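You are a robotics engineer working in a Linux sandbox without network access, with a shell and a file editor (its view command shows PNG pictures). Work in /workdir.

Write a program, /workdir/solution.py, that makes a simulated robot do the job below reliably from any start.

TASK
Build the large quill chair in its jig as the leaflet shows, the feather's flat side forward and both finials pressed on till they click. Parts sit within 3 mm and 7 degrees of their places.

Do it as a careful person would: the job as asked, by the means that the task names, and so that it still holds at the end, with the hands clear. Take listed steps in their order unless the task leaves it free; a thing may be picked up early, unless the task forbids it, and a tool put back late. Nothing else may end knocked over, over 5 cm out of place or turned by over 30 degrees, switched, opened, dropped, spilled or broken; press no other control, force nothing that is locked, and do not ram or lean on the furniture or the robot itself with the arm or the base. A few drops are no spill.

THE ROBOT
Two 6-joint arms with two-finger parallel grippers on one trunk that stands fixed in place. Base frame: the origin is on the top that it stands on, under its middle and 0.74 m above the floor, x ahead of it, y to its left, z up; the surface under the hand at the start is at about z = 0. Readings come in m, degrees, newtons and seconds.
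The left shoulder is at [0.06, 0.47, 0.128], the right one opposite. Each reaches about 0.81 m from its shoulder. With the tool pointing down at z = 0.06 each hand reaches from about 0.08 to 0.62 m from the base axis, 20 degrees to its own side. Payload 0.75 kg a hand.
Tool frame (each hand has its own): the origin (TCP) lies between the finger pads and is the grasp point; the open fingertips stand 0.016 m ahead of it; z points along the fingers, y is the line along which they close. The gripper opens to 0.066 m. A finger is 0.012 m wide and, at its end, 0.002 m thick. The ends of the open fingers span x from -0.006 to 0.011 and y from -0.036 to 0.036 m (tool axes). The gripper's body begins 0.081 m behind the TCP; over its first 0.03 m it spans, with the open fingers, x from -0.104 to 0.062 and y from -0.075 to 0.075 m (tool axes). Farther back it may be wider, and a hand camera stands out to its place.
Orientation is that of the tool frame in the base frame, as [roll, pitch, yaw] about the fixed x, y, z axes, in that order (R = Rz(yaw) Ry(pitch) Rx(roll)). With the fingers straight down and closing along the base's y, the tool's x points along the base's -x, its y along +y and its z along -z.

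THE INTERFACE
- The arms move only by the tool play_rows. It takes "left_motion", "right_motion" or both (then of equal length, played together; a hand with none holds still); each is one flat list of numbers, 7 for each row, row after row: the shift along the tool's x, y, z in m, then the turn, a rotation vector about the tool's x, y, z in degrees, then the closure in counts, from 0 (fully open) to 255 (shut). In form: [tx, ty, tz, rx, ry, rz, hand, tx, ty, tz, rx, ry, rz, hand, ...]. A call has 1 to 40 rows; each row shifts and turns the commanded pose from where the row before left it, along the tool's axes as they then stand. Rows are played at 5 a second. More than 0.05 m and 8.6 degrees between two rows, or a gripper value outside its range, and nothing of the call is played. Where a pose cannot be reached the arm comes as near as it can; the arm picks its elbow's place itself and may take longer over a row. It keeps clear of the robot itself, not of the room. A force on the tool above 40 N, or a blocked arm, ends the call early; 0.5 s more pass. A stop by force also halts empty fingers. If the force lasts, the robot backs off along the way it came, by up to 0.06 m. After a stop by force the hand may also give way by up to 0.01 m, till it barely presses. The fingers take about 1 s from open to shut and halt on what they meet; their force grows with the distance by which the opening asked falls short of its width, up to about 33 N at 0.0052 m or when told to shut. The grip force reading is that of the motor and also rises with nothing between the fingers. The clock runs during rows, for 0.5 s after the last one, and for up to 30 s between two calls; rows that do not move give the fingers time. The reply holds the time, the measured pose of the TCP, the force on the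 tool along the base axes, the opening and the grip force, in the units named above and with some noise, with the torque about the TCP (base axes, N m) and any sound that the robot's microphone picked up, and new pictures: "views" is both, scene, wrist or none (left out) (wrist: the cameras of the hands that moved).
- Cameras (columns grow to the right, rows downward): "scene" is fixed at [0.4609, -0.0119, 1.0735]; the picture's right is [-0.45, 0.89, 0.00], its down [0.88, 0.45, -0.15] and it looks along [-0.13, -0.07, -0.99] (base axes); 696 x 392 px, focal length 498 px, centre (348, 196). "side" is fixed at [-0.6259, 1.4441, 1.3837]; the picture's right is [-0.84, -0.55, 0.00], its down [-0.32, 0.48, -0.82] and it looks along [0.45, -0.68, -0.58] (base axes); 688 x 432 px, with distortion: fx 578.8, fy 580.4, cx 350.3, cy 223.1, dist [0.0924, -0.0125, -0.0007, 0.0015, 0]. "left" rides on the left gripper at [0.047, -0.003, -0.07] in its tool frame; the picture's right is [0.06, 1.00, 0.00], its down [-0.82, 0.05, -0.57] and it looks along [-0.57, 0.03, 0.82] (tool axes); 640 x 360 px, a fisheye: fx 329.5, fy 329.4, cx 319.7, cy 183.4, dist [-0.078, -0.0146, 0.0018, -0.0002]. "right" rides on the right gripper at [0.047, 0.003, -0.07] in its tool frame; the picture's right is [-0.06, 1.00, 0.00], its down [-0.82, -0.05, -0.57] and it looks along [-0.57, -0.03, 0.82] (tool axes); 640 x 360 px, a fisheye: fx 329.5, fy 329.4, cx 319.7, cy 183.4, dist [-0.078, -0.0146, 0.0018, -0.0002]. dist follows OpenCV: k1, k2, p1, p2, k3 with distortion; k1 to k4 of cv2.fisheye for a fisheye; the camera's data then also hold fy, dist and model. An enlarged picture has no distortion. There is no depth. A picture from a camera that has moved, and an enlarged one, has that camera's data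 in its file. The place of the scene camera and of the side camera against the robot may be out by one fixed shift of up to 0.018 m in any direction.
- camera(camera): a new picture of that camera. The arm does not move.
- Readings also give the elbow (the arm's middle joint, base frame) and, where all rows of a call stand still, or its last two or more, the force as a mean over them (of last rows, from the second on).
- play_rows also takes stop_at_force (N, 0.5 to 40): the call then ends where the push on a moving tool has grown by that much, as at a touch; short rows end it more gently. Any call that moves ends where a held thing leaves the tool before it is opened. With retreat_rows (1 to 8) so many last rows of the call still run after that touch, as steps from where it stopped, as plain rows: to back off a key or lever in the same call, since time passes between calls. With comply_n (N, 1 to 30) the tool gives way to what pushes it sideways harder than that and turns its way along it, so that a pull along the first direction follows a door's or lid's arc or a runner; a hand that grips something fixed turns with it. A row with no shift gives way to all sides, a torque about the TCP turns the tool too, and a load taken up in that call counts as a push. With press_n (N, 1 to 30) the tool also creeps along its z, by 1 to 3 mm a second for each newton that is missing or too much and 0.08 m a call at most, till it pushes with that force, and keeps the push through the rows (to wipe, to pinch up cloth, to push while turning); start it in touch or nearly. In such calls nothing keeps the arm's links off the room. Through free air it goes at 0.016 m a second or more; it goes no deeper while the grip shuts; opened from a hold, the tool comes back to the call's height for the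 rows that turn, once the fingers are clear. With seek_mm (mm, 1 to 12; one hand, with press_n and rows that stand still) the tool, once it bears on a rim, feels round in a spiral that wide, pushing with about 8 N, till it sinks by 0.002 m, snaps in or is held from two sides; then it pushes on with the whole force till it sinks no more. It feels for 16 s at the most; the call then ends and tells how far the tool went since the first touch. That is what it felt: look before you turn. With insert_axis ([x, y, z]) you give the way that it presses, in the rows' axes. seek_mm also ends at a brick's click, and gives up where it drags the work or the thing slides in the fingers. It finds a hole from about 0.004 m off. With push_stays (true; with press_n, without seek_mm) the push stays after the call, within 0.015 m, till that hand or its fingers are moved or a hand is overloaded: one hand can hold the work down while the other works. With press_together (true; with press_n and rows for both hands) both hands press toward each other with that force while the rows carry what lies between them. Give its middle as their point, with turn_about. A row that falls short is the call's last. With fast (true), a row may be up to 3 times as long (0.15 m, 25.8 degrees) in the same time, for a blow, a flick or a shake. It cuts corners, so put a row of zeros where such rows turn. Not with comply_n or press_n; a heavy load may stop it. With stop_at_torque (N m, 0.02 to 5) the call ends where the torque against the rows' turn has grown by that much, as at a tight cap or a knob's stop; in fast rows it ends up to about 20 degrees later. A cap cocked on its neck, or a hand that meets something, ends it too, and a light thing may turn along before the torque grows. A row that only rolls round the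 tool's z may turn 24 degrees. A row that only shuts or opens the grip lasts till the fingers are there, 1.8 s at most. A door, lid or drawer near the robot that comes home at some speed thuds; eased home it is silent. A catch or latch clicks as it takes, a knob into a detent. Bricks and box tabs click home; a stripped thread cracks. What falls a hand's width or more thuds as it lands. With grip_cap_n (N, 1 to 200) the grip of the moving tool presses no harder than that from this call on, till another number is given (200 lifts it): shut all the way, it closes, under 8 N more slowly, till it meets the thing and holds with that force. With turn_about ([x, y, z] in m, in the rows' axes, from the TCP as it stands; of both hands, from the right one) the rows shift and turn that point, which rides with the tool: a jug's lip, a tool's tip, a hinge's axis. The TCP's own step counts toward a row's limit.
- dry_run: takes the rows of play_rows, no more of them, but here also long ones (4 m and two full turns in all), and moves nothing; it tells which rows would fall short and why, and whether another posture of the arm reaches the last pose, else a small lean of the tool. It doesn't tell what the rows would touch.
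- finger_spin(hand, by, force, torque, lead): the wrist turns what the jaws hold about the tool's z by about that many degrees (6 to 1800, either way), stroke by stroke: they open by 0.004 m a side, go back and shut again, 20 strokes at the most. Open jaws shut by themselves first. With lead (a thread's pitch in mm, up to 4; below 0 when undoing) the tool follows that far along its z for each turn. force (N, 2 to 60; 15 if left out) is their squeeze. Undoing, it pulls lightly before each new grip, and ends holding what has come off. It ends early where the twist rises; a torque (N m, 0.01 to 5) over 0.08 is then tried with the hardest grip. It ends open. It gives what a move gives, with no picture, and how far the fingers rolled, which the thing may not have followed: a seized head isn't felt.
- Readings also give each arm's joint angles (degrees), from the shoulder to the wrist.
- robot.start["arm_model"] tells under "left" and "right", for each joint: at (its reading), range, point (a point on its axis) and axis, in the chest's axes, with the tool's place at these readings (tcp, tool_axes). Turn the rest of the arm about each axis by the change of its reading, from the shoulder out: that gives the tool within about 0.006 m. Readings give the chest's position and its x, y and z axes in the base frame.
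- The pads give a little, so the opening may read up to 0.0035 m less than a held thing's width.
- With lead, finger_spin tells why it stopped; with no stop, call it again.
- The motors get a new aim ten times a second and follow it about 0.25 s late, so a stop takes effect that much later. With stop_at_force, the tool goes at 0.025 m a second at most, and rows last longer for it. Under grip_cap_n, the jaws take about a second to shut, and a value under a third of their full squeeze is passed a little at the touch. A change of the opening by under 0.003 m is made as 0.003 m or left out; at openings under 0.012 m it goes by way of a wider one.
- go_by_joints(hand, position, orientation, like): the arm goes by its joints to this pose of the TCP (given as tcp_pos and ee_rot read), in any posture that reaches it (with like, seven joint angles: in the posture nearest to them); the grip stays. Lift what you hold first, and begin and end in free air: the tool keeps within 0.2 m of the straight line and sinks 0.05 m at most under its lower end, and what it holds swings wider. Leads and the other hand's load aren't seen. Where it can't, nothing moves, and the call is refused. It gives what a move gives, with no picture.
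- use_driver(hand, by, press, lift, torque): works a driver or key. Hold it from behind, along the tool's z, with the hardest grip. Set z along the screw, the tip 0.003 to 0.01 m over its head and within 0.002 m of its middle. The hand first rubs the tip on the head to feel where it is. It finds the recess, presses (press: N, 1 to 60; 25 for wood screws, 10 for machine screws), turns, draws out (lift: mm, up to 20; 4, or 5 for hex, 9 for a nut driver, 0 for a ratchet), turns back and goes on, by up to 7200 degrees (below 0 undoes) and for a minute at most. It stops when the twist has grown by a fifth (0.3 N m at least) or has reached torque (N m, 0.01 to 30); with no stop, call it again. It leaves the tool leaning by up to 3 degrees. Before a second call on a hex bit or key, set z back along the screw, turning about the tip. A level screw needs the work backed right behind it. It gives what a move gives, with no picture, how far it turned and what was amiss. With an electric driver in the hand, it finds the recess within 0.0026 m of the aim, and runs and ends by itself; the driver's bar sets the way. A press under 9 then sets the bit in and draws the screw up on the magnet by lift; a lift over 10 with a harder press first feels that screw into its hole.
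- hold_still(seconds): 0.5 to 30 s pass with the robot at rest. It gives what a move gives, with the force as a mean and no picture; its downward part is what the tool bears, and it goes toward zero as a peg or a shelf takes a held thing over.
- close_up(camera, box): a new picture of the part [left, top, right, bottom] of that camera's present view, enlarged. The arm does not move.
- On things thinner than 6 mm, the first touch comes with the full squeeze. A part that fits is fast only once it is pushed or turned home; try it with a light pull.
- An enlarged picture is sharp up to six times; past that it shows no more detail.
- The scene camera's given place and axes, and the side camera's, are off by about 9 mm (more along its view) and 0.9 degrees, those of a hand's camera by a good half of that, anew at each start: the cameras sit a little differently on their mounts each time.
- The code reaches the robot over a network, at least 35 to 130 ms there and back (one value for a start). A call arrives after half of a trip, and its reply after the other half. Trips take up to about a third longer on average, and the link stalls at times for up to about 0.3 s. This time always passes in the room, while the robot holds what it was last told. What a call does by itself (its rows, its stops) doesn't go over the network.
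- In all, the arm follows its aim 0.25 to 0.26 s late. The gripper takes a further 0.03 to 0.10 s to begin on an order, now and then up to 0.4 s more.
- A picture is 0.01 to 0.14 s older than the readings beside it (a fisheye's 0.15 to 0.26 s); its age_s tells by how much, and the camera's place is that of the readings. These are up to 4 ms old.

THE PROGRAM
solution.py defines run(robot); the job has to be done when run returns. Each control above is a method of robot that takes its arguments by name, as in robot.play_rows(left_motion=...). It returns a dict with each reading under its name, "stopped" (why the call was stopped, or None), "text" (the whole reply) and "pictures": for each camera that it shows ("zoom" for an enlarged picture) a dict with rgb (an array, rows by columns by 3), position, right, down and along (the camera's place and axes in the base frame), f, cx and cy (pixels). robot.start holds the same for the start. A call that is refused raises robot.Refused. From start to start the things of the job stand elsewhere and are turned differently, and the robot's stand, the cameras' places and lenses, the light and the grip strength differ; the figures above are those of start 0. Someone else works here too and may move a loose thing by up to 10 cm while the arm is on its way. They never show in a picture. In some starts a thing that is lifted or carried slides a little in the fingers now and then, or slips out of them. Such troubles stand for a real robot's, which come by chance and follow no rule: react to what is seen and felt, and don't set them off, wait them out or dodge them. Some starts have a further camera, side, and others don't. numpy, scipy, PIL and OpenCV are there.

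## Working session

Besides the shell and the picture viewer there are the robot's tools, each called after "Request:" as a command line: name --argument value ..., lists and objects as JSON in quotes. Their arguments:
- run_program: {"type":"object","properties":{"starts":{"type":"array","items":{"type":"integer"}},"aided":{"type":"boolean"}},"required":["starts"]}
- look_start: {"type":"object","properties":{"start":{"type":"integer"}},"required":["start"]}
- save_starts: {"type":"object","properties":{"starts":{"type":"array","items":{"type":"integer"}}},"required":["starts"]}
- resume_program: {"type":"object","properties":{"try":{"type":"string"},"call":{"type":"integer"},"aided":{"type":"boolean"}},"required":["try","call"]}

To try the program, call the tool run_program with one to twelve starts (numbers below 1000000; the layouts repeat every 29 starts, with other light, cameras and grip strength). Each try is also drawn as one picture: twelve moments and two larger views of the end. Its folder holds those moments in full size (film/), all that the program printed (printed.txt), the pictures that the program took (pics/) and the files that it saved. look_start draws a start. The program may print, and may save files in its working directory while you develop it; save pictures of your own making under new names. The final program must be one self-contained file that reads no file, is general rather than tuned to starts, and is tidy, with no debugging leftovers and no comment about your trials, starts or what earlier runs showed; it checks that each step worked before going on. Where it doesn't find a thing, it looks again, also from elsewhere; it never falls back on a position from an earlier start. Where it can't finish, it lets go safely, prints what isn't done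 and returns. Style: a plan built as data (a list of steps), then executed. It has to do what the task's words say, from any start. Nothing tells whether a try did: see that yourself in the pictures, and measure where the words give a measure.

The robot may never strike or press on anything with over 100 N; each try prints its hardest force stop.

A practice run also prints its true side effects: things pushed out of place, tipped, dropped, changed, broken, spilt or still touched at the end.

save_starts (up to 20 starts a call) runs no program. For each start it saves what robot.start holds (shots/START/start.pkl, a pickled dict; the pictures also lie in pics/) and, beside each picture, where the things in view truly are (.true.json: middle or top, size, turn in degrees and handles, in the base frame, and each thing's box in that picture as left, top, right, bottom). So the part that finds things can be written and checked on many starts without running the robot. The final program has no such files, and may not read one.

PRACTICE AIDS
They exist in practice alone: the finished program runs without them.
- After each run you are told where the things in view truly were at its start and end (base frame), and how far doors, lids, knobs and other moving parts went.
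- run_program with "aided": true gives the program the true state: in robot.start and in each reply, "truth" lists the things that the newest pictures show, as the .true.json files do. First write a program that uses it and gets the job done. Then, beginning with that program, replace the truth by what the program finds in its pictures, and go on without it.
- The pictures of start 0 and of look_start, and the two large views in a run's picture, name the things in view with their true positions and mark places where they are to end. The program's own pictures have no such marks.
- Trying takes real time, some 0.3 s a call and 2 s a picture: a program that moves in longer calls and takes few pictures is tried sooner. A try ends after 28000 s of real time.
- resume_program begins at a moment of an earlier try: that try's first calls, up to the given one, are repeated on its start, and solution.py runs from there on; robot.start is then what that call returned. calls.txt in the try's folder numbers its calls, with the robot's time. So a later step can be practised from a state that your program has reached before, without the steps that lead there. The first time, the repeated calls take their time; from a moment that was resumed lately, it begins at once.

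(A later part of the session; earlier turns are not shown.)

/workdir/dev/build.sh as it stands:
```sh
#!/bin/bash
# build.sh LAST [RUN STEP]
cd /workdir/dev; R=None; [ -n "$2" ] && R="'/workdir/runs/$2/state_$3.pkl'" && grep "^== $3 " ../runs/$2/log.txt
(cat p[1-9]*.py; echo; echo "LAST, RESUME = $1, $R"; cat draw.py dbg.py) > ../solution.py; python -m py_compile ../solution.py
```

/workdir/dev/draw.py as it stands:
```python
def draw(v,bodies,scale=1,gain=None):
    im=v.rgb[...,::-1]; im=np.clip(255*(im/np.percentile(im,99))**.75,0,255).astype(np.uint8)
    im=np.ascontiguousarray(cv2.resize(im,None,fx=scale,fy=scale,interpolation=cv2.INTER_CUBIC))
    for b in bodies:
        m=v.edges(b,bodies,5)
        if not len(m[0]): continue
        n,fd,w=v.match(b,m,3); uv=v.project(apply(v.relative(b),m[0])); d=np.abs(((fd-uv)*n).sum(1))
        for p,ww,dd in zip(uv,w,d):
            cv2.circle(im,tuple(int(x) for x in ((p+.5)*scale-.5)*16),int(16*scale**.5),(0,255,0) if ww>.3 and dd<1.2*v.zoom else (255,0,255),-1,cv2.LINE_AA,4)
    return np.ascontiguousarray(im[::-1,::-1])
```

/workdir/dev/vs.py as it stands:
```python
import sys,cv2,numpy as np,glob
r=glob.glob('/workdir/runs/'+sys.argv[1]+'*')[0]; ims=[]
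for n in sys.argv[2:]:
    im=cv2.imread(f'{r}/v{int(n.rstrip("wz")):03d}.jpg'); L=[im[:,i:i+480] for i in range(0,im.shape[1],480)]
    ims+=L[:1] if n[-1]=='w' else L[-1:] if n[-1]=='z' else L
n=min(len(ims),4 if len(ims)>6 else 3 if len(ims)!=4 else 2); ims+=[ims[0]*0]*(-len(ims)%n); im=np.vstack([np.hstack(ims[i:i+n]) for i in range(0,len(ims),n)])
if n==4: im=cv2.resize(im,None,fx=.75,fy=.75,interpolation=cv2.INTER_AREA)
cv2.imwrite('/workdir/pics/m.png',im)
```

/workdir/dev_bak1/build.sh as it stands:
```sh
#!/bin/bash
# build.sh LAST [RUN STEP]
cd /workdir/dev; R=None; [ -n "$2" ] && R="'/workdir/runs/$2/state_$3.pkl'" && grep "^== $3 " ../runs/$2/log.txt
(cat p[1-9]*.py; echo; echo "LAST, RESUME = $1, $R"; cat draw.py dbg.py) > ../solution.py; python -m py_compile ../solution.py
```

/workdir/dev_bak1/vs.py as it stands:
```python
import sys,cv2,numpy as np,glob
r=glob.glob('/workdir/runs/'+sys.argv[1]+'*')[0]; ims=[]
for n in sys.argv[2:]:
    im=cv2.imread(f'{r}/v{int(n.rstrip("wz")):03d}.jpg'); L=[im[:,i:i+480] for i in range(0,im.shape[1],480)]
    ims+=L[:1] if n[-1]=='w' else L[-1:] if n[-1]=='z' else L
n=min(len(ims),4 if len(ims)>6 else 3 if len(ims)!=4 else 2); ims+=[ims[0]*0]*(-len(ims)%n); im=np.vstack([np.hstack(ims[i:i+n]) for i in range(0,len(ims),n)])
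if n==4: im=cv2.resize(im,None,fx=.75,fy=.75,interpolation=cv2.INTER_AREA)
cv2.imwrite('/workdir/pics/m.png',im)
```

Request:
resume_program --try "025_start1" --call 327

```text
start 1: the program ran to its end; ended at 489 s after 26 calls; force stops 0; side effects: qc ring is still touched; picture: runs/035_start1/film.png
truly, at the start (base frame, m): swan quill leg middle [0.455, 0.17, 0.054], turned -90.0 degrees; swan quill leg middle [0.455, 0.122, 0.054], turned -90.0 degrees; swan quill leg middle [0.455, 0.074, 0.054], turned -90.0 degrees; swan quill leg middle [0.455, 0.026, 0.054], turned -90.0 degrees; quill stretcher frame middle [0.35, 0.035, 0.023], turned -90.0 degrees; maple seat frame middle [0.28, 0.208, 0.021], turned -110.0 degrees; long quill post middle [0.465, -0.286, 0.08], turned -90.0 degrees; long quill post middle [0.465, -0.398, 0.08], turned -90.0 degrees; maple back rail middle [0.38, -0.3, 0.023], turned -90.0 degrees; feather splat middle [0.465, -0.339, 0.055], turned -90.0 degrees; arched crest rail middle [0.508, -0.279, 0.02], turned 96.0 degrees; drop-in seat pad middle [0.313, -0.437, 0.019], turned -131.0 degrees; brass finial middle [0.373, -0.528, 0.017], turned 74.0 degrees; brass finial middle [0.43, -0.447, 0.017], turned -21.0 degrees; weighted chair jig middle [0.325, -0.13, 0.023], turned -90.0 degrees; chair job board middle [0.36, -0.13, 0.014], turned -90.0 degrees
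truly, at the end (base frame, m): swan quill leg middle [0.357, -0.171, 0.08], turned -24.0 degrees; swan quill leg middle [0.298, -0.163, 0.061], turned -158.0 degrees; swan quill leg middle [0.527, -0.074, 0.007], turned 177.0 degrees; swan quill leg middle [0.292, -0.016, 0.016], turned -93.0 degrees; quill stretcher frame middle [0.325, -0.135, 0.111], turned -90.0 degrees; maple seat frame middle [0.279, 0.208, 0.021], turned -110.0 degrees; long quill post middle [0.465, -0.286, 0.08], turned -90.0 degrees; long quill post middle [0.465, -0.398, 0.08], turned -90.0 degrees; maple back rail middle [0.38, -0.3, 0.023], turned -90.0 degrees; feather splat middle [0.465, -0.339, 0.055], turned -90.0 degrees; arched crest rail middle [0.508, -0.279, 0.02], turned 96.0 degrees; drop-in seat pad middle [0.313, -0.437, 0.019], turned -131.0 degrees; brass finial middle [0.372, -0.527, 0.017], turned 135.0 degrees; brass finial middle [0.43, -0.447, 0.017], turned -21.0 degrees; weighted chair jig middle [0.325, -0.131, 0.023], turned -90.0 degrees; chair job board middle [0.36, -0.13, 0.014], turned -90.0 degrees
~~^^^^^^^^^^^^
  File "solution.py", line 1521, in seen_height
    self.check_hold(arm, views)
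    ~~~~~~~~~~~~~~~^^^^^^^^^^^^
  File "solution.py", line 1503, in check_hold
    raise Trouble(f"the {part.name} is not seen in the fingers")
<run_path>.Trouble: the stretcher is not seen in the fingers
```

```bash
cd /workdir/dev; cut -c1-190 ../runs/035*/log.txt | tail -70
```

```text
== 4 stretcher call 327 t 0 cpu 1
  look#331 l ok  995/1146 d [ 1.  -0.2  0.1] jig:0.1 
   meas inspect stretcher 0.88/858 d [ 0. -0. -0. -0. -0. -0.] at [ -9.9 165.   17.9] ax [-0.2  0.1] yaw -0.1 v67
 choose right [-27.    0.    4.5] head 90 lean 10 q [ 61.  41.  67.   5.  64. -32.] -> head 90 lean 10 q [ 51.  11. 109.   8.  53. -44.] short 0.00 0s
    grip 22 width 21.60
  look#336 r ok  895/974 d [ 0.4 -0.2 -0.3] 
   meas take stretcher 0.91/1072 d [-0.   0.1  0.3  0.3 -0.  -0. ] at [-10.  165.1  18.1] ax [-0.2 -0.2] yaw -0.1 v68
    creep  [-1.1 -5.5 19.4] -> [1.6 0.  2.7] turn [-0.  -0.1 -0. ] Fz 0
    creep  [ 1.6  0.  18.2] -> [-0.8 -0.1 -0.4] turn [ 0.1 -0.1  0. ] Fz -2
    grip 0 width 6.60
  look#342 r ok T 477/525 d [0.4 0.1 0.1] 
   meas take stretcher 0.84/1027 d [-0.   0.2  0.4 -0.2  0.1 -0.2] at [-10.4 165.3  18.5] ax [-0.1 -0.1] yaw -0.3 v69
    creep  [0.5 0.3 9.4] -> [1.  1.5 3.2] turn [ 0.3 -0.3  0.2] Fz 3
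  look#347 r FAIL  640/1594 d [ 0.2 -0.2 -0.1] jig:0.3 leg:0.1 leg:0.4 leg:0.1 leg:0.2 v70
  look#349 r FAIL  634/1593 d [ 0.2 -0.2 -0.1] jig:0.3 leg:0.1 leg:0.3 leg:0.1 leg:0.2 v71
   meas check_hold stretcher 0.85/1002 d [ 0.  -0.1 -0.6 -0.9  0.6 -0.1] at [-31.8  -2.6 122.9] ax [0.4 0.7] yaw -0.1 v72
    creep  [ 1.1  1.4 11.6] -> [-0.  -0.9 -0.9] turn [-0.2  0.2  0.2] Fz -2
    press (5,) [-0.  -1.   6.1] -> [-1.5 -3.2 -4.8] turn [-0.7  0.6 -0.5] Fz 0
  look#353 r ok T 611/1177 d [ 2.8 -2.5  0.8] leg:0.1 leg:0.2 
   meas check_hold stretcher 0.23/949 d [  0.   -0.2  -0.3 -12.2  -0.5   0.4] at [-32.   -9.4 100.4] ax [ 0.3 11.8] yaw 0.0 v73
Traceback (most recent call last):
  File "solution.py", line 1720, in run
    for step in PLAN[int(RESUME.split('_')[-1][:-4]):]: b.build(step)
                                                        ~~~~~~~^^^^^^
  File "solution.py", line 1710, in build
    return _build(b, step)
  File "solution.py", line 1588, in build
    self.fit_in(step, part, grasp)
    ~~~~~~~~~~~^^^^^^^^^^^^^^^^^^^
  File "solution.py", line 1556, in fit_in
    if all(passes(gate) for gate in step.gates) and slides_home():
       ~~~^^^^^^^^^^^^^^^^^^^^^^^^^^^^^^^^^^^^^
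  File "solution.py", line 1556, in <genexpr>
    if all(passes(gate) for gate in step.gates) and slides_home():
           ~~~~~~^^^^^^
  File "solution.py", line 1527, in passes
    now = height(arm.camera()) if gate - bottom < 10 else seen_height(gate, True)
                                                          ~~~~~~~~~~~^^^^^^^^^^^^
  File "solution.py", line 1521, in seen_height
    self.check_hold(arm, views)
    ~~~~~~~~~~~~~~~^^^^^^^^^^^^
  File "solution.py", line 1503, in check_hold
    raise Trouble(f"the {part.name} is not seen in the fingers")
<run_path>.Trouble: the stretcher is not seen in the fingers

end call 353 t 488.90 cpu 6.67
```

```bash
cd /workdir/dev && python vs.py 035 67w 70 73w
```

```text
(no output)
```

View /workdir/pics/m.png

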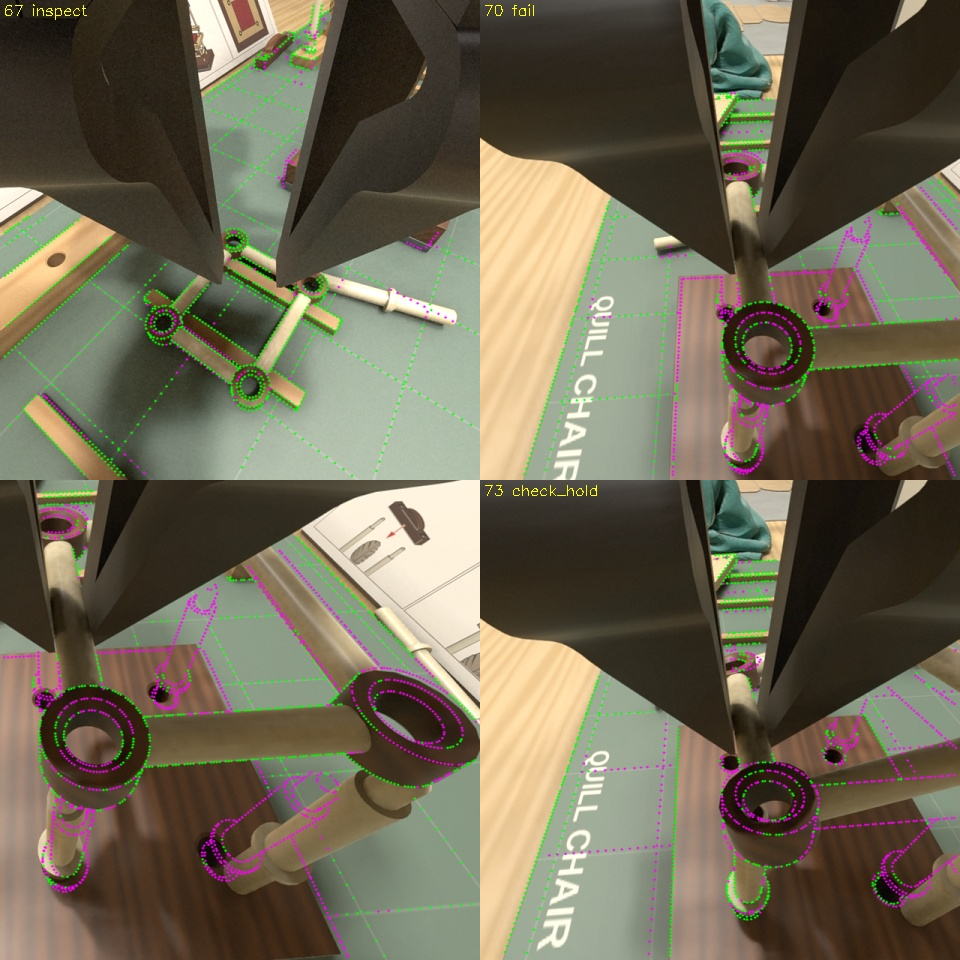

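```bash
cd /workdir/dev && ./build.sh 13
```

```text
(no output)
```

Request:
run_program --starts '[0,2,4]'

```text
start 0: the program ran to its end; ended at 570 s after 260 calls; force stops 0; side effects: none; picture: runs/036_start0/film.png
truly, at the start (base frame, m): swan quill leg middle [0.455, 0.22, 0.054], turned -90.0 degrees; swan quill leg middle [0.455, 0.172, 0.054], turned -90.0 degrees; swan quill leg middle [0.455, 0.124, 0.054], turned -90.0 degrees; swan quill leg middle [0.455, 0.076, 0.054], turned -90.0 degrees; quill stretcher frame middle [0.35, 0.085, 0.023], turned -90.0 degrees; maple seat frame middle [0.339, 0.265, 0.022], turned -117.0 degrees; long quill post middle [0.465, -0.236, 0.08], turned -90.0 degrees; long quill post middle [0.465, -0.348, 0.08], turned -90.0 degrees; maple back rail middle [0.38, -0.25, 0.023], turned -90.0 degrees; feather splat middle [0.465, -0.289, 0.055], turned -90.0 degrees; arched crest rail middle [0.33, -0.25, 0.028], turned -90.0 degrees; drop-in seat pad middle [0.46, -0.448, 0.019], turned 165.0 degrees; brass finial middle [0.341, -0.378, 0.017], turned -106.0 degrees; brass finial middle [0.332, -0.466, 0.017], turned 129.0 degrees; weighted chair jig middle [0.325, -0.08, 0.023], turned -90.0 degrees; chair job board middle [0.36, -0.08, 0.014], turned -90.0 degrees
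truly, at the end (base frame, m): swan quill leg middle [0.352, -0.112, 0.062], turned -137.0 degrees; swan quill leg middle [0.298, -0.112, 0.062], turned -152.0 degrees; swan quill leg middle [0.352, -0.048, 0.062], turned -108.0 degrees; swan quill leg middle [0.298, -0.048, 0.062], turned -108.0 degrees; quill stretcher frame middle [0.325, -0.08, 0.058], turned -90.0 degrees; maple seat frame middle [0.339, 0.265, 0.022], turned -117.0 degrees; long quill post middle [0.465, -0.236, 0.08], turned -90.0 degrees; long quill post middle [0.465, -0.348, 0.08], turned -90.0 degrees; maple back rail middle [0.38, -0.25, 0.023], turned -90.0 degrees; feather splat middle [0.465, -0.289, 0.055], turned -90.0 degrees; arched crest rail middle [0.33, -0.25, 0.028], turned -90.0 degrees; drop-in seat pad middle [0.46, -0.448, 0.019], turned 166.0 degrees; brass finial middle [0.341, -0.378, 0.017], turned -106.0 degrees; brass finial middle [0.332, -0.466, 0.017], turned 129.0 degrees; teal t-shirt middle [0.304, 0.445, 0.034], its own corners (two of the hem, then the upper outer ends) [[0.373, 0.445, 0.002], [0.316, 0.445, 0.001], [0.275, 0.539, 0.001], [0.363, 0.363, 0.005]], the middle of its top edge [0.213, 0.45, 0.002], 21% lying open; yellow duster middle [0.384, -0.595, 0.016], its own corners [[0.398, -0.623, 0.001], [0.309, -0.589, 0.001], [0.391, -0.646, 0.021], [0.52, -0.63, 0.001]], 28% lying open
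^^
  File "solution.py", line 1710, in build
    return _build(b, step)
  File "solution.py", line 1583, in build
    self.find(part)
    ~~~~~~~~~^^^^^^
  File "solution.py", line 1375, in find
    raise Trouble(f"the {part.name} is not to be found")
<run_path>.Trouble: the seat is not to be found

start 2: the program ran to its end; ended at 550 s after 254 calls; force stops 0; side effects: none; picture: runs/036_start2/film.png
truly, at the start (base frame, m): swan quill leg middle [0.455, 0.32, 0.054], turned -90.0 degrees; swan quill leg middle [0.455, 0.272, 0.054], turned -90.0 degrees; swan quill leg middle [0.455, 0.224, 0.054], turned -90.0 degrees; swan quill leg middle [0.455, 0.176, 0.054], turned -90.0 degrees; quill stretcher frame middle [0.35, 0.185, 0.023], turned -90.0 degrees; maple seat frame middle [0.286, 0.362, 0.02], turned 38.0 degrees; long quill post middle [0.465, -0.136, 0.08], turned -90.0 degrees; long quill post middle [0.465, -0.248, 0.08], turned -90.0 degrees; maple back rail middle [0.38, -0.15, 0.023], turned -90.0 degrees; feather splat middle [0.465, -0.189, 0.055], turned -90.0 degrees; arched crest rail middle [0.427, 0.06, 0.02], turned -99.0 degrees; drop-in seat pad middle [0.485, -0.352, 0.019], turned -4.0 degrees; brass finial middle [0.468, -0.303, 0.017], turned -56.0 degrees; brass finial middle [0.34, -0.408, 0.007], turned -147.0 degrees; weighted chair jig middle [0.325, 0.02, 0.023], turned -90.0 degrees; chair job board middle [0.36, 0.02, 0.014], turned -90.0 degrees
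truly, at the end (base frame, m): swan quill leg middle [0.352, -0.012, 0.062], turned -117.0 degrees; swan quill leg middle [0.298, -0.012, 0.062], turned -117.0 degrees; swan quill leg middle [0.352, 0.052, 0.062], turned -117.0 degrees; swan quill leg middle [0.298, 0.052, 0.062], turned -106.0 degrees; quill stretcher frame middle [0.325, 0.02, 0.058], turned -90.0 degrees; maple seat frame middle [0.286, 0.362, 0.02], turned 38.0 degrees; long quill post middle [0.465, -0.136, 0.08], turned -90.0 degrees; long quill post middle [0.465, -0.248, 0.08], turned -90.0 degrees; maple back rail middle [0.38, -0.15, 0.023], turned -90.0 degrees; feather splat middle [0.465, -0.189, 0.055], turned -90.0 degrees; arched crest rail middle [0.427, 0.06, 0.02], turned -99.0 degrees; drop-in seat pad middle [0.485, -0.352, 0.019], turned -4.0 degrees; brass finial middle [0.468, -0.303, 0.017], turned -56.0 degrees; brass finial middle [0.34, -0.408, 0.007], turned -147.0 degrees; teal t-shirt middle [0.303, 0.545, 0.034], its own corners (two of the hem, then the upper outer ends) [[0.372, 0.545, 0.002], [0.316, 0.545, 0.001], [0.275, 0.639, 0.001], [0.362, 0.463, 0.005]], the middle of its top edge [0.212, 0.55, 0.002], 21% lying open; yellow duster middle [0.384, -0.495, 0.016], its own corners [[0.398, -0.522, 0.001], [0.309, -0.489, 0.001], [0.392, -0.546, 0.021], [0.52, -0.53, 0.001]], 28% lying open
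^^
  File "solution.py", line 1710, in build
    return _build(b, step)
  File "solution.py", line 1583, in build
    self.find(part)
    ~~~~~~~~~^^^^^^
  File "solution.py", line 1375, in find
    raise Trouble(f"the {part.name} is not to be found")
<run_path>.Trouble: the seat is not to be found

start 4: the program ran to its end; ended at 688 s after 344 calls; force stops 0; side effects: none; picture: runs/036_start4/film.png
truly, at the start (base frame, m): swan quill leg middle [0.455, 0.32, 0.054], turned -90.0 degrees; swan quill leg middle [0.455, 0.272, 0.054], turned -90.0 degrees; swan quill leg middle [0.455, 0.224, 0.054], turned -90.0 degrees; swan quill leg middle [0.455, 0.176, 0.054], turned -90.0 degrees; quill stretcher frame middle [0.35, 0.185, 0.023], turned -90.0 degrees; maple seat frame middle [0.259, 0.351, 0.02], turned 131.0 degrees; long quill post middle [0.465, -0.136, 0.08], turned -90.0 degrees; long quill post middle [0.465, -0.248, 0.08], turned -90.0 degrees; maple back rail middle [0.38, -0.15, 0.023], turned -90.0 degrees; feather splat middle [0.465, -0.189, 0.055], turned -90.0 degrees; arched crest rail middle [0.429, -0.077, 0.02], turned -88.0 degrees; drop-in seat pad middle [0.38, -0.284, 0.019], turned 130.0 degrees; brass finial middle [0.323, -0.22, 0.017], turned -19.0 degrees; brass finial middle [0.403, -0.219, 0.017], turned 89.0 degrees; weighted chair jig middle [0.325, 0.02, 0.023], turned -90.0 degrees; chair job board middle [0.36, 0.02, 0.014], turned -90.0 degrees
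truly, at the end (base frame, m): swan quill leg middle [0.352, -0.012, 0.061], turned -135.0 degrees; swan quill leg middle [0.298, -0.012, 0.061], turned -115.0 degrees; swan quill leg middle [0.352, 0.052, 0.061], turned -111.0 degrees; swan quill leg middle [0.297, 0.052, 0.061], turned -109.0 degrees; quill stretcher frame middle [0.324, 0.02, 0.057], turned -90.0 degrees; maple seat frame middle [0.33, 0.02, 0.101], turned -90.0 degrees; long quill post middle [0.367, 0.056, 0.163], turned -46.0 degrees; long quill post middle [0.366, -0.016, 0.163], turned -61.0 degrees; maple back rail middle [0.367, 0.02, 0.129], turned -91.0 degrees; feather splat middle [0.465, -0.189, 0.055], turned -90.0 degrees; arched crest rail middle [0.429, -0.077, 0.02], turned -88.0 degrees; drop-in seat pad middle [0.324, 0.02, 0.109], turned 180.0 degrees; brass finial middle [0.323, -0.22, 0.017], turned -19.0 degrees; brass finial middle [0.403, -0.219, 0.017], turned 89.0 degrees; weighted chair jig middle [0.325, 0.02, 0.023], turned -90.0 degrees; chair job board middle [0.36, 0.02, 0.014], turned -90.0 degrees

  File "solution.py", line 1626, in run
    builder.build(step)
    ~~~~~~~~~~~~~^^^^^^
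  File "solution.py", line 1710, in build
    return _build(b, step)
  File "solution.py", line 1586, in build
    raise Trouble(f"no way to take the {part.name}")
<run_path>.Trouble: no way to take the feather
```

```bash
cd /workdir/dev; for r in ../runs/036*; do echo $r; grep -E "^==|trouble|Error|Trouble|end call|!!|choose|FAIL" $r/log.txt | cut -c1-170; done
```

```text
../runs/036_start0
== 0 rear right leg call 37 t 84 cpu 41
 choose left [ 0.  0. 49.] head -15 lean 30 q [-39.  11. 114.  25.  30. -45.] -> head -60 lean 30 q [-65.  45.  55.   4.  50.  -8.] short 0.00 0s
== 1 front right leg call 65 t 159 cpu 46
 choose left [ 0.  0. 49.] head -45 lean 25 q [-37.  16. 105.  -4.  35.   9.] -> head -75 lean 25 q [-67.  43.  56.  -3.  56.   7.] short 0.00 0s
== 2 rear left leg call 92 t 209 cpu 52
 choose left [ 0.  0. 49.] head -45 lean 20 q [-42.  23.  92.  -1.  45.   2.] -> head -60 lean 20 q [-62.  38.  65.   1.  57.  -4.] short 0.00 0s
== 3 front left leg call 129 t 278 cpu 59
 choose left [ 0.  0. 49.] head -45 lean 20 q [-46.  29.  81.   1.  50.  -3.] -> head -60 lean 20 q [-67.  33.  73.   4.  54. -11.] short 0.00 0s
== 4 stretcher call 157 t 328 cpu 66
 choose right [-27.   -0.7   6.4] head -270 lean 20 q [ 62.  46.  58.  11.  59. -34.] -> head 90 lean 20 q [ 54.  15. 104.  17.  46. -49.] short 0.00 1s
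== 5 seat call 195 t 406 cpu 74
    raise Trouble(f"the {part.name} is not to be found")
<run_path>.Trouble: the seat is not to be found
end call 260 t 570.10 cpu 119.37
../runs/036_start2
== 0 rear right leg call 37 t 87 cpu 43
 choose left [ 0.  0. 49.] head -30 lean 20 q [-22.   4. 120.  -4.  36.   9.] -> head -60 lean 20 q [-62.  31.  77.   1.  52.  -3.] short 0.00 0s
== 1 front right leg call 65 t 158 cpu 47
 choose left [ 0.  0. 49.] head -30 lean 20 q [-30.   8. 115.   0.  37.  -1.] -> head -60 lean 20 q [-68.  27.  84.   4.  50. -11.] short 0.00 0s
== 2 rear left leg call 92 t 208 cpu 53
 choose left [ 0.  0. 49.] head -30 lean 20 q [-36.  12. 109.   4.  39.  -9.] -> head -60 lean 20 q [-58.  21.  94.  -0.  46.   1.] short 0.00 0s
== 3 front left leg call 120 t 258 cpu 59
 choose left [ 0.  0. 49.] head -45 lean 20 q [-39.  17. 102.  -3.  42.   7.] -> head -60 lean 20 q [-64.  17. 100.   3.  43.  -7.] short 0.00 0s
== 4 stretcher call 148 t 309 cpu 65
 choose left [27.   0.   4.5] head -90 lean 0 q [-52.  15. 110.   0.  55.  37.] -> head -90 lean -0 q [-65.  35.  70.   0.  76.  24.] short 0.00 0s
== 5 seat call 184 t 375 cpu 74
    raise Trouble(f"the {part.name} is not to be found")
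<run_path>.Trouble: the seat is not to be found
end call 254 t 549.60 cpu 130.92
../runs/036_start4
== 0 rear right leg call 37 t 83 cpu 45
 choose left [ 0.  0. 63.] head -15 lean 20 q [-22.   6. 114.   4.  40. -11.] -> head -60 lean 20 q [-59.  31.  74.  -0.  55.   1.] short 0.00 1s
== 1 front right leg call 66 t 161 cpu 50
 choose left [ 0.  0. 63.] head -30 lean 20 q [-26.   9. 110.  -1.  41.   3.] -> head -60 lean 20 q [-64.  26.  82.   2.  52.  -7.] short 0.00 1s
== 2 rear left leg call 94 t 212 cpu 56
 choose left [ 0.  0. 63.] head -30 lean 20 q [-33.  13. 104.   2.  43.  -5.] -> head -60 lean 20 q [-55.  21.  91.  -2.  49.   5.] short 0.00 1s
== 3 front left leg call 122 t 263 cpu 63
 choose left [ 0.  0. 63.] head -45 lean 20 q [-36.  18.  97.  -4.  45.  11.] -> head -60 lean 20 q [-61.  16.  98.   1.  46.  -2.] short 0.00 1s
== 4 stretcher call 153 t 319 cpu 71
 choose left [27.   0.   4.5] head -90 lean 0 q [-48.  16. 109.   0.  55.  41.] -> head -90 lean -0 q [-62.  35.  69.   0.  76.  27.] short 0.00 0s
== 5 seat call 187 t 379 cpu 80
 choose left [ 0. 35.  6.] head -139 lean -4 q [-36.  -6. 139.   4.  43. 100.] -> head -0 lean -0 q [-57.  29.  71.   0.  80. -58.] short 0.00 0s
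== 6 pad call 215 t 435 cpu 87
 choose right [-1.4  0.  16.8] head 40 lean 19 q [ 27.   5. 126.   9.  31. -20.] -> head 90 lean 20 q [ 58.  30.  69.  12.  65. -37.] short 2.00 1s
== 7 left post call 256 t 522 cpu 95
 choose right [ 0.  0. 42.] head 15 lean 30 q [ 45.  23.  95. -24.  37.  45.] -> head 60 lean 30 q [60. 32. 64.  1. 54. -2.] short 0.00 0s
== 8 right post call 282 t 570 cpu 100
 choose right [ 0.  0. 49.] head 30 lean 20 q [ 28.  15. 104.   1.  41.  -4.] -> head 60 lean 20 q [55. 25. 71.  2. 64. -7.] short 0.00 1s
== 9 back rail call 307 t 617 cpu 105
 choose right [0. 0. 5.] head 90 lean 30 q [ 34.  19. 109.  39.  41. -84.] -> head 90 lean 30 q [ 52.  30.  69.  22.  59. -47.] short 30.00 2s
== 10 feather call 344 t 688 cpu 115
 choose none
    raise Trouble(f"no way to take the {part.name}")
<run_path>.Trouble: no way to take the feather
end call 344 t 688.00 cpu 116.04
```

```bash
cd /workdir/dev && sed -n '/^== 5/,$p' ../runs/036_start0/log.txt | grep -v "^  File\|^    [a-z~^]*[ (^~]" | cut -c1-170 | head -30; echo; sed -n '/^== 4/,$p' ../runs/036_start4/log.txt | cut -c1-150 | grep -v "^  look.* ok.*\] $" | head -120
```

```text
== 5 seat call 195 t 406 cpu 74
  look#199 l ok  618/663 d [ 0.2 -0.8  0.3] 
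  look#201 l ok  753/906 d [-0.1 -0.8  0.2] 
  look#203 l ok  456/548 d [-0.3 -0.5 -0.4] 
  look#205 l ok  421/522 d [ 0.1 -0.6 -0.4] 
  look#207 l ok  777/907 d [-0.1 -0.7  0.1] 
  look#209 l ok  809/977 d [-0.5 -0.9  0.6] 
  look#211 l ok  557/692 d [0.1 0.2 0.3] 
  look#214 r ok  835/944 d [ 0.2  0.3 -0.1] finial:0.4 
  look#216 r ok  565/615 d [-0.   0.3 -0.3] 
  look#218 r ok  579/665 d [ 0.2 -0.1 -0.5] 
  look#220 r ok  954/1070 d [ 0.5  0.4 -0.5] 
  look#222 r ok  830/938 d [0.  0.4 0.5] 
  look#224 r ok  731/818 d [ 0.2 -0.3 -0.1] jig:0.4 
  look#228 l ok  635/679 d [-0.2 -0.8  0.1] 
  look#231 l ok  700/732 d [-0.  -0.8  0.1] 
  look#233 l ok  584/708 d [ 0.1 -0.2 -0.1] 
  look#235 l ok  269/303 d [ 0.  -0.3 -0.2] 
  look#237 l ok  333/496 d [ 0.4 -0.3 -0.3] 
  look#239 l ok  891/1041 d [ 0.1 -0.1 -0.1] 
  look#241 l ok  498/611 d [-0.2 -1.   0.3] 
  look#243 l ok  518/613 d [-0.2  0.9  0. ] 
  look#246 r ok  810/889 d [ 0.4 -0.1 -0.2] 
  look#248 r ok  266/287 d [ 0.5 -0.2  0.2] 
  look#250 r ok  455/569 d [ 0.1  0.  -0. ] finial:0.2 
  look#252 r ok  929/1084 d [ 0.3  0.3 -0.2] 
  look#254 r ok  381/448 d [0.4 0.3 0.3] finial:0.3 
  look#256 r ok  595/677 d [0.5 0.  0. ] 
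  look#260 l ok  641/692 d [ 0.2 -0.7  0.1] 
Traceback (most recent call last):

== 4 stretcher call 153 t 319 cpu 71
   meas inspect stretcher 0.88/938 d [-0.  0.  0.  0. -0.  0.] at [ -9.8 164.9  17.8] ax [-0.3  0.2] yaw 0.0 v26
 choose left [27.   0.   4.5] head -90 lean 0 q [-48.  16. 109.   0.  55.  41.] -> head -90 lean -0 q [-62.  35.  69.   0.  76.  27.] short 0.00 0s
    grip 22 width 21.50
   meas take stretcher 0.84/1104 d [-0.   0.1  0.1  0.1  0.1  0. ] at [ -9.8 164.8  18. ] ax [-0.4  0.4] yaw -180.0 v27
    creep  [ 0.3  1.6 17.9] -> [ 0.7 -0.   1.8] turn [-0.2 -0.2  0. ] Fz 0
    creep  [ 0.7 -0.  17.3] -> [ 0.8 -0.2  0.5] turn [-0.1 -0.1  0. ] Fz 0
    grip 0 width 6.50
   meas take stretcher 0.84/1168 d [ 0.  -0.2  0.1 -0.3 -0.1  0.2] at [-10.7 165.1  18.1] ax [-0.4  0.1] yaw -179.7 v28
    creep  [1.7 0.9 8.7] -> [ 0.8 -0.8  2.9] turn [-0.3 -0.2 -0. ] Fz -3
   meas check_hold stretcher 0.79/1159 d [ 0.  -0.1  0.   0.   0.   0.1] at [-35.4   0.6 123.4] ax [-0.3  0.3] yaw 179.9 v29
    creep  [ 0.8 -0.4 11.8] -> [ 0.6  0.3 -0.2] turn [0.1 0.  0.1] Fz -2
    press (5,) [0.6 0.3 6.8] -> [-2.   1.7 -7.1] turn [0.8 0.6 0. ] Fz 1
  look#175 l ok T 904/1081 d [-0.9  0.4  0.7] finial:0.5 
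   meas check_hold stretcher 0.75/1119 d [-0.  -0.   0.2  0.2  0.5  0.1] at [-38.    2.5  98.1] ax [ 0.3 -0.7] yaw 179.9 v30
    press (5,) [-1.8  1.5  1.6] -> [-1.8  2.3 -9.1] turn [ 0.8  0.8 -0.1] Fz -4
  look#178 l ok T 752/1066 d [-0.9 -0.   0.9] leg:0.2 leg:0.4 leg:0.2 
   meas check_hold stretcher 0.74/996 d [-0.  -0.   0.5  0.6  1.1  0. ] at [-37.9   2.9  88. ] ax [ 0.4 -0.7] yaw 179.9 v31
    creep  [-1.7  2.4 16. ] -> [-0.1 -0.5 -0.3] turn [-0.2 -0.2  0.1] Fz 1
    press (4,) [-0.2 -0.4 17.4] -> [ 0.1  0.8 -0.8] turn [-0.2 -0.1  0.1] Fz 2
  look#182 l ok T 588/870 d [-0.9  0.3  0.6] leg:0.1 leg:0.3 finial:0.5 
   meas check_hold stretcher 0.72/954 d [-0.2 -0.   1.3  0.4  2.6  0.1] at [-36.    1.5  53.9] ax [-1.3 -0.1] yaw -180.0 v32
    grip 16 width 16.50
    creep  [ -0.6   0.1 -35. ] -> [-0.8  0.8 -6.1] turn [0.5 0.3 0.1] Fz -3
  look#187 l ok  1127/1297 d [-1.2  0.4  0.6] finial:0.4 
   meas check_fit stretcher 0.78/943 d [-0.3  0.1 -0.3  0.1  0.5  0.2] at [-35.1   0.3  53.2] ax [-0.5  0.1] yaw -179.9 v33
== 5 seat call 187 t 379 cpu 80
   meas inspect seat 0.77/820 d [-0.  0.  0.  0.  0.  0.] at [-96.9 334.1  15.1] ax [-4.9  0.3] yaw -139.1 v34
 choose left [ 0. 35.  6.] head -139 lean -4 q [-36.  -6. 139.   4.  43. 100.] -> head -0 lean -0 q [-57.  29.  71.   0.  80. -58.] short 0.00 0s
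    grip 40 width 40.50
   meas take seat 0.83/1048 d [ 0.1 -0.2  0.4 -0.2  0.1  0. ] at [-97.2 334.2  15.5] ax [-4.9  0.1] yaw -139.1 v35
    creep  [-3.2  0.9 19.6] -> [ 0.9  0.6 -0.2] turn [ 0.1 -0.1  0.1] Fz -1
    creep  [ 0.9  0.6 15.3] -> [0.  0.3 0.8] turn [-0.2  0.   0.2] Fz 0
    grip 0 width 25.10
   meas take seat 0.94/978 d [ 0.3 -0.1  0.2 -0.2  0.  -0. ] at [-98.5 335.   15.5] ax [-4.8 -0. ] yaw -138.9 v36
    creep  [1.7 0.2 6.5] -> [ 0.3  0.9 -3.7] turn [0.4 0.2 0.4] Fz -5
   meas check_hold seat 0.88/988 d [ 0.   0.  -0.   0.  -0.2 -0. ] at [-35.1   1.  117.2] ax [ 0.  -0.3] yaw 0.1 v37
    creep  [0.3 1.1 5.1] -> [ 0.6 -0.6  3. ] turn [-0.2 -0.2 -0.2] Fz 2
    press (5,) [ 0.6 -0.6 10. ] -> [ 0.3  1.1 -5.6] turn [ 0.5  0.2 -0.1] Fz 1
    press (4,) [0.3 1.1 2.4] -> [ 0.8 -0.3 -0.8] turn [-0.  -0.2 -0.2] Fz 3
   meas check_hold seat 0.90/985 d [ 0.  -0.  -0.1  0.  -0.1 -0. ] at [-34.5  -0.2  95.9] ax [-0.1  0. ] yaw -0.3 v38
    grip 34 width 34.00
    creep  [ -0.1   0.1 -35. ] -> [ 1.1 -0.4 -5.4] turn [ 0.3  0.3 -0.2] Fz 1
   meas check_fit seat 0.82/1076 d [ 0.2 -0.1 -0.3  0.1  0.1 -0.1] at [-34.9   0.   96.2] ax [ 0.1 -0.1] yaw -0.2 v39
== 6 pad call 215 t 435 cpu 87
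   meas inspect pad 0.86/319 d [-0.  0.  0.  0.  0.  0.] at [  20.3 -303.9    9.7] ax [0.8 0.7] yaw 40.1 v40
 choose right [-1.4  0.  16.8] head 40 lean 19 q [ 27.   5. 126.   9.  31. -20.] -> head 90 lean 20 q [ 58.  30.  69.  12.  65. -37.] short 2.00 1s
    grip 66 width 65.90
   meas take pad 0.96/317 d [-0.1 -0.   0.1  0.1 -1.4  0.1] at [  20.2 -304.     9.8] ax [-0.2 -0.3] yaw 40.2 v41
    creep  [-7.4 -8.  17.4] -> [-0.  -0.   1.3] turn [ 0.1 -0.1  0.3] Fz 2
    creep  [-0.  -0.  16.8] -> [1.5 0.8 1.5] turn [ 0.3 -0.2 -0.1] Fz 3
    creep  [1.5 0.8 1.5] -> [ 0.2 -0.2 -0.5] turn [-0.2  0.1 -0.1] Fz -1
    grip 0 width 50.70
   meas take pad 0.67/366 d [-0.2 -0.1  0.5 -0.2 -0.9 -0.1] at [  19.8 -303.8   10.3] ax [-1.  -0.8] yaw 39.7 v42
    creep  [-1.5  1.1  9.2] -> [1.6 0.1 0.6] turn [ 0.2 -0.1 -0.2] Fz 4
   meas check_hold pad 0.89/251 d [ 0.9  0.1 -0.4  0.   0.5  0. ] at [-33.7   0.8 121.8] ax [0.  0.6] yaw 89.6 v43
    creep  [1.4 0.4 9.3] -> [ 0.   0.8 -2.7] turn [-0.2  0.   0.2] Fz -1
    press (5,) [0.  0.8 4.3] -> [-0.3 -1.1  0.9] turn [-0.2 -0.2  0.3] Fz 7
    creep  [-0.3 -1.  -7.1] -> [-0.4 -1.4 -1.6] turn [-0.3  0.4 -0. ] Fz -4
    creep  [-0.4 -1.4 -9.6] -> [-0.1 -0.2 -1.2] turn [-0.2  0.3  0. ] Fz -3
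   meas check_hold pad 0.89/249 d [ 0.8  0.1 -0.2 -0.   0.5  0. ] at [-34.9   0.5 120.4] ax [ 0.1 -0.1] yaw 89.8 v44
    creep  [ 0.1 -0.   8. ] -> [ 0.5 -0.2  2.9] turn [ 0.1 -0.1  0.1] Fz 3
    press (5,) [ 0.5 -0.2  9.9] -> [ 1.4 -0.3  0.9] turn [-0.  -0.5  0.2] Fz 8
    creep  [ 1.4 -0.3 -7.1] -> [ 0.2 -0.2 -1.8] turn [-0.2 -0.   0. ] Fz 1
    creep  [ 0.1 -0.2 -9.8] -> [-0.7 -0.7 -2.9] turn [-0.5  0.3  0.2] Fz -0
   meas check_hold pad 0.87/249 d [ 1.1  0.2 -0.7 -0.1  0.3 -0. ] at [-35.9   0.1 117.9] ax [0.2 0.3] yaw 89.7 v45
    creep  [-0.2 -0.3  5.5] -> [0.2 0.7 0.5] turn [ 0.1 -0.2 -0. ] Fz 2
    press (5,) [0.2 0.7 7.5] -> [ 1.2 -1.5 -0.3] turn [-0.3 -0.2 -0.2] Fz 4
    press (7,) [ 1.2 -1.5  0. ] -> [-0.3 -1.9 -4.9] turn [-0.7 -0.1  0.2] Fz 2
    creep  [-0.3 -1.9 -4.1] -> [-0.6 -0.2 -1.5] turn [-0.2  0.1 -0. ] Fz -1
    grip 60 width 59.90
    creep  [ -0.2  11.5 -33.1] -> [-0.3  0.3 -3.4] turn [-0.1  0.1  0. ] Fz -1
   meas check_fit pad 0.98/314 d [-0.1  0.2 -0.4 -0.   0.  -0.2] at [-35.2  -0.   99.7] ax [-0.  0.] yaw 89.9 v46
== 7 left post call 256 t 522 cpu 95
 choose right [ 0.  0. 42.] head 15 lean 30 q [ 45.  23.  95. -24.  37.  45.] -> head 60 lean 30 q [60. 32. 64.  1. 54. -2.] short 0.00 0s
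    grip 23 width 22.80
   meas take post 0.88/521 d [-0.1 -0.2 -0.1 -0.   0.  -0. ] at [ 105.1 -156.1   13.2] ax [-0.1 -0. ] yaw 15.0 v47
    creep  [-10.5  -2.5  15.9] -> [0.6 0.2 1.4] turn [ 0.2  0.  -0.2] Fz -1
    creep  [-7.2 -1.9 14.7] -> [-0.4 -0.3  0.7] turn [-0.1  0.1 -0.1] Fz -2
    grip 0 width 7.60
   meas take post 0.86/395 d [ 0.1  0.1 -0.1  0.1  0.4 -0. ] at [ 105.1 -156.1   13.1] ax [ 0.3 -0. ] yaw 14.7 v48
    creep  [0.1 1.1 9.4] -> [ 0.7 -0.4 -1.8] turn [-0.2  0.   0. ] Fz 2
   meas check_hold post 0.89/413 d [ 0.1 -0.1 -0.1 -0.1 -0.1  0. ] at [  7.6  36.1 119.4] ax [-0.1  0.3] yaw 60.0 v49
    creep  [ 0.8 -0.2  7.6] -> [-1.3 -1.4 -1.9] turn [-0.5  0.3 -0.1] Fz -6
    creep  [-1.3 -1.4 -1.9] -> [-0.5 -0.5 -1.2] turn [-0.3  0.1  0. ] Fz -4
    press (5,) [-0.5 -0.5  5.8] -> [-1.4 -1.8 -5.4] turn [-0.7  0.3  0.1] Fz 1
    press (4,) [-1.3 -1.8  2.6] -> [-0.4  0.2  0.3] turn [-0.1 -0.   0. ] Fz 0
   meas check_hold post 0.87/417 d [ 0.4 -0.1 -0.6 -0.2  0.2 -0. ] at [ 6.6 36.8 96.9] ax [0.  0.2] yaw 60.0 v50
    grip 17 width 17.70
    creep  [  8.9  15.5 -30.1] -> [ 0.5  1.6 -2.1] turn [-0.1 -0.1  0.2] Fz 1
   meas check_fit post 0.81/522 d [-0.2  0.1 -0.2  0.   1.2 -0. ] at [ 6.4 36.3 96.6] ax [0.6 1. ] yaw 60.3 v51
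== 8 right post call 282 t 570 cpu 100
 choose right [ 0.  0. 49.] head 30 lean 20 q [ 28.  15. 104.   1.  41.  -4.] -> head 60 lean 20 q [55. 25. 71.  2. 64. -7.] short 0.00 1s
    grip 23 width 22.60
   meas take post 0.84/485 d [-0.1 -0.1  0.  -0.1  0.2 -0. ] at [ 105.  -268.    13.2] ax [-0.   0.1] yaw 30.0 v52
    creep  [-7.9 -3.5 18. ] -> [1.  0.  1.4] turn [ 0.1 -0.4 -0.3] Fz -2
    creep  [-3.7 -2.7 15.9] -> [-1.4  0.3  1.4] turn [0.2 0.1 0.2] Fz 2
    grip 0 width 7.60
   meas take post 0.83/476 d [ 0.2 -0.4  0.1 -0.5  0.1  0. ] at [ 105.  -267.7   13.4] ax [-0.2  0.7] yaw 30.3 v53
    creep  [0.9 0.2 9.6] -> [ 1.3 -0.4 -2.9] turn [-0.2  0.1 -0.2] Fz 0
   meas check_hold post 0.88/486 d [ 0.1  0.1 -0.2  0.2 -0.1 -0. ] at [  7.7 -35.4 118.2] ax [0.2 0. ] yaw 59.9 v54
    creep  [ 1.2 -0.   6.4] -> [ 0.2  0.3 -1.4] turn [-0.   0.1 -0. ] Fz -4
    press (5,) [0.2 0.2 5.6] -> [-2.3 -2.5 -5.2] turn [-0.8  0.5  0.2] Fz 1
    press (4,) [-2.3 -2.5  2.8] -> [-0.2 -0.7  0.2] turn [-0.1 -0.1  0.2] Fz -3
   meas check_hold post 0.86/538 d [ 0.1  0.2 -0.2  0.3 -0.1 -0. ] at [  6.5 -35.8  97. ] ax [ 0.1 -0.1] yaw 60.2 v55
    grip 17 width 17.70
    creep  [  5.8  10.5 -32.9] -> [-0.1  0.  -3.1] turn [-0.3  0.1 -0. ] Fz -0
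   meas check_fit post 0.83/482 d [-0.1  0.4 -0.2 -0.   0.9  0. ] at [  6.5 -35.4  96.5] ax [0.4 0.8] yaw 60.2 v56
== 9 back rail call 307 t 617 cpu 105
   meas inspect rail 0.88/418 d [ 0. -0. -0. -0. -0. -0.] at [  20.1 -170.1   17.9] ax [-0.4  0.4] yaw -0.1 v57
 choose right [0. 0. 5.] head 90 lean 30 q [ 34.  19. 109.  39.  41. -84.] -> head 90 lean 30 q [ 52.  30.  69.  22.  59. -47.] short 30.00 2s
    grip 30 width 29.60
  look#314 r ok  1154/1455 d [ 0.1  0.5 -0. ] post:0.5 
   meas take rail 0.92/521 d [-0.   0.3  0.1  0.5  0.2  0.2] at [  20.1 -169.8   18. ] ax [-0.3 -0.1] yaw 0.1 v58
    creep  [  0.8 -17.3  12.9] -> [ 0.  -0.2  0.1] turn [-0.1 -0.3  0.1] Fz -2
    creep  [ 0.  -0.2 15.6] -> [0.9 0.4 1.7] turn [ 0.2 -0.1 -0. ] Fz 0
    creep  [0.9 0.4 1.7] -> [0.7 0.3 1.2] turn [ 0.3 -0.  -0.1] Fz 0
    grip 0 width 15.40
   meas take rail 0.88/574 d [-0.  -0.   0.  -0.   0.5 -0. ] at [  20.3 -169.8   18.1] ax [ 0.1 -0.1] yaw 0.0 v59
    creep  [1.  1.6 8.3] -> [ 1.3 -0.4 -6.5] turn [-0.5  0.3  0.1] Fz -7
```

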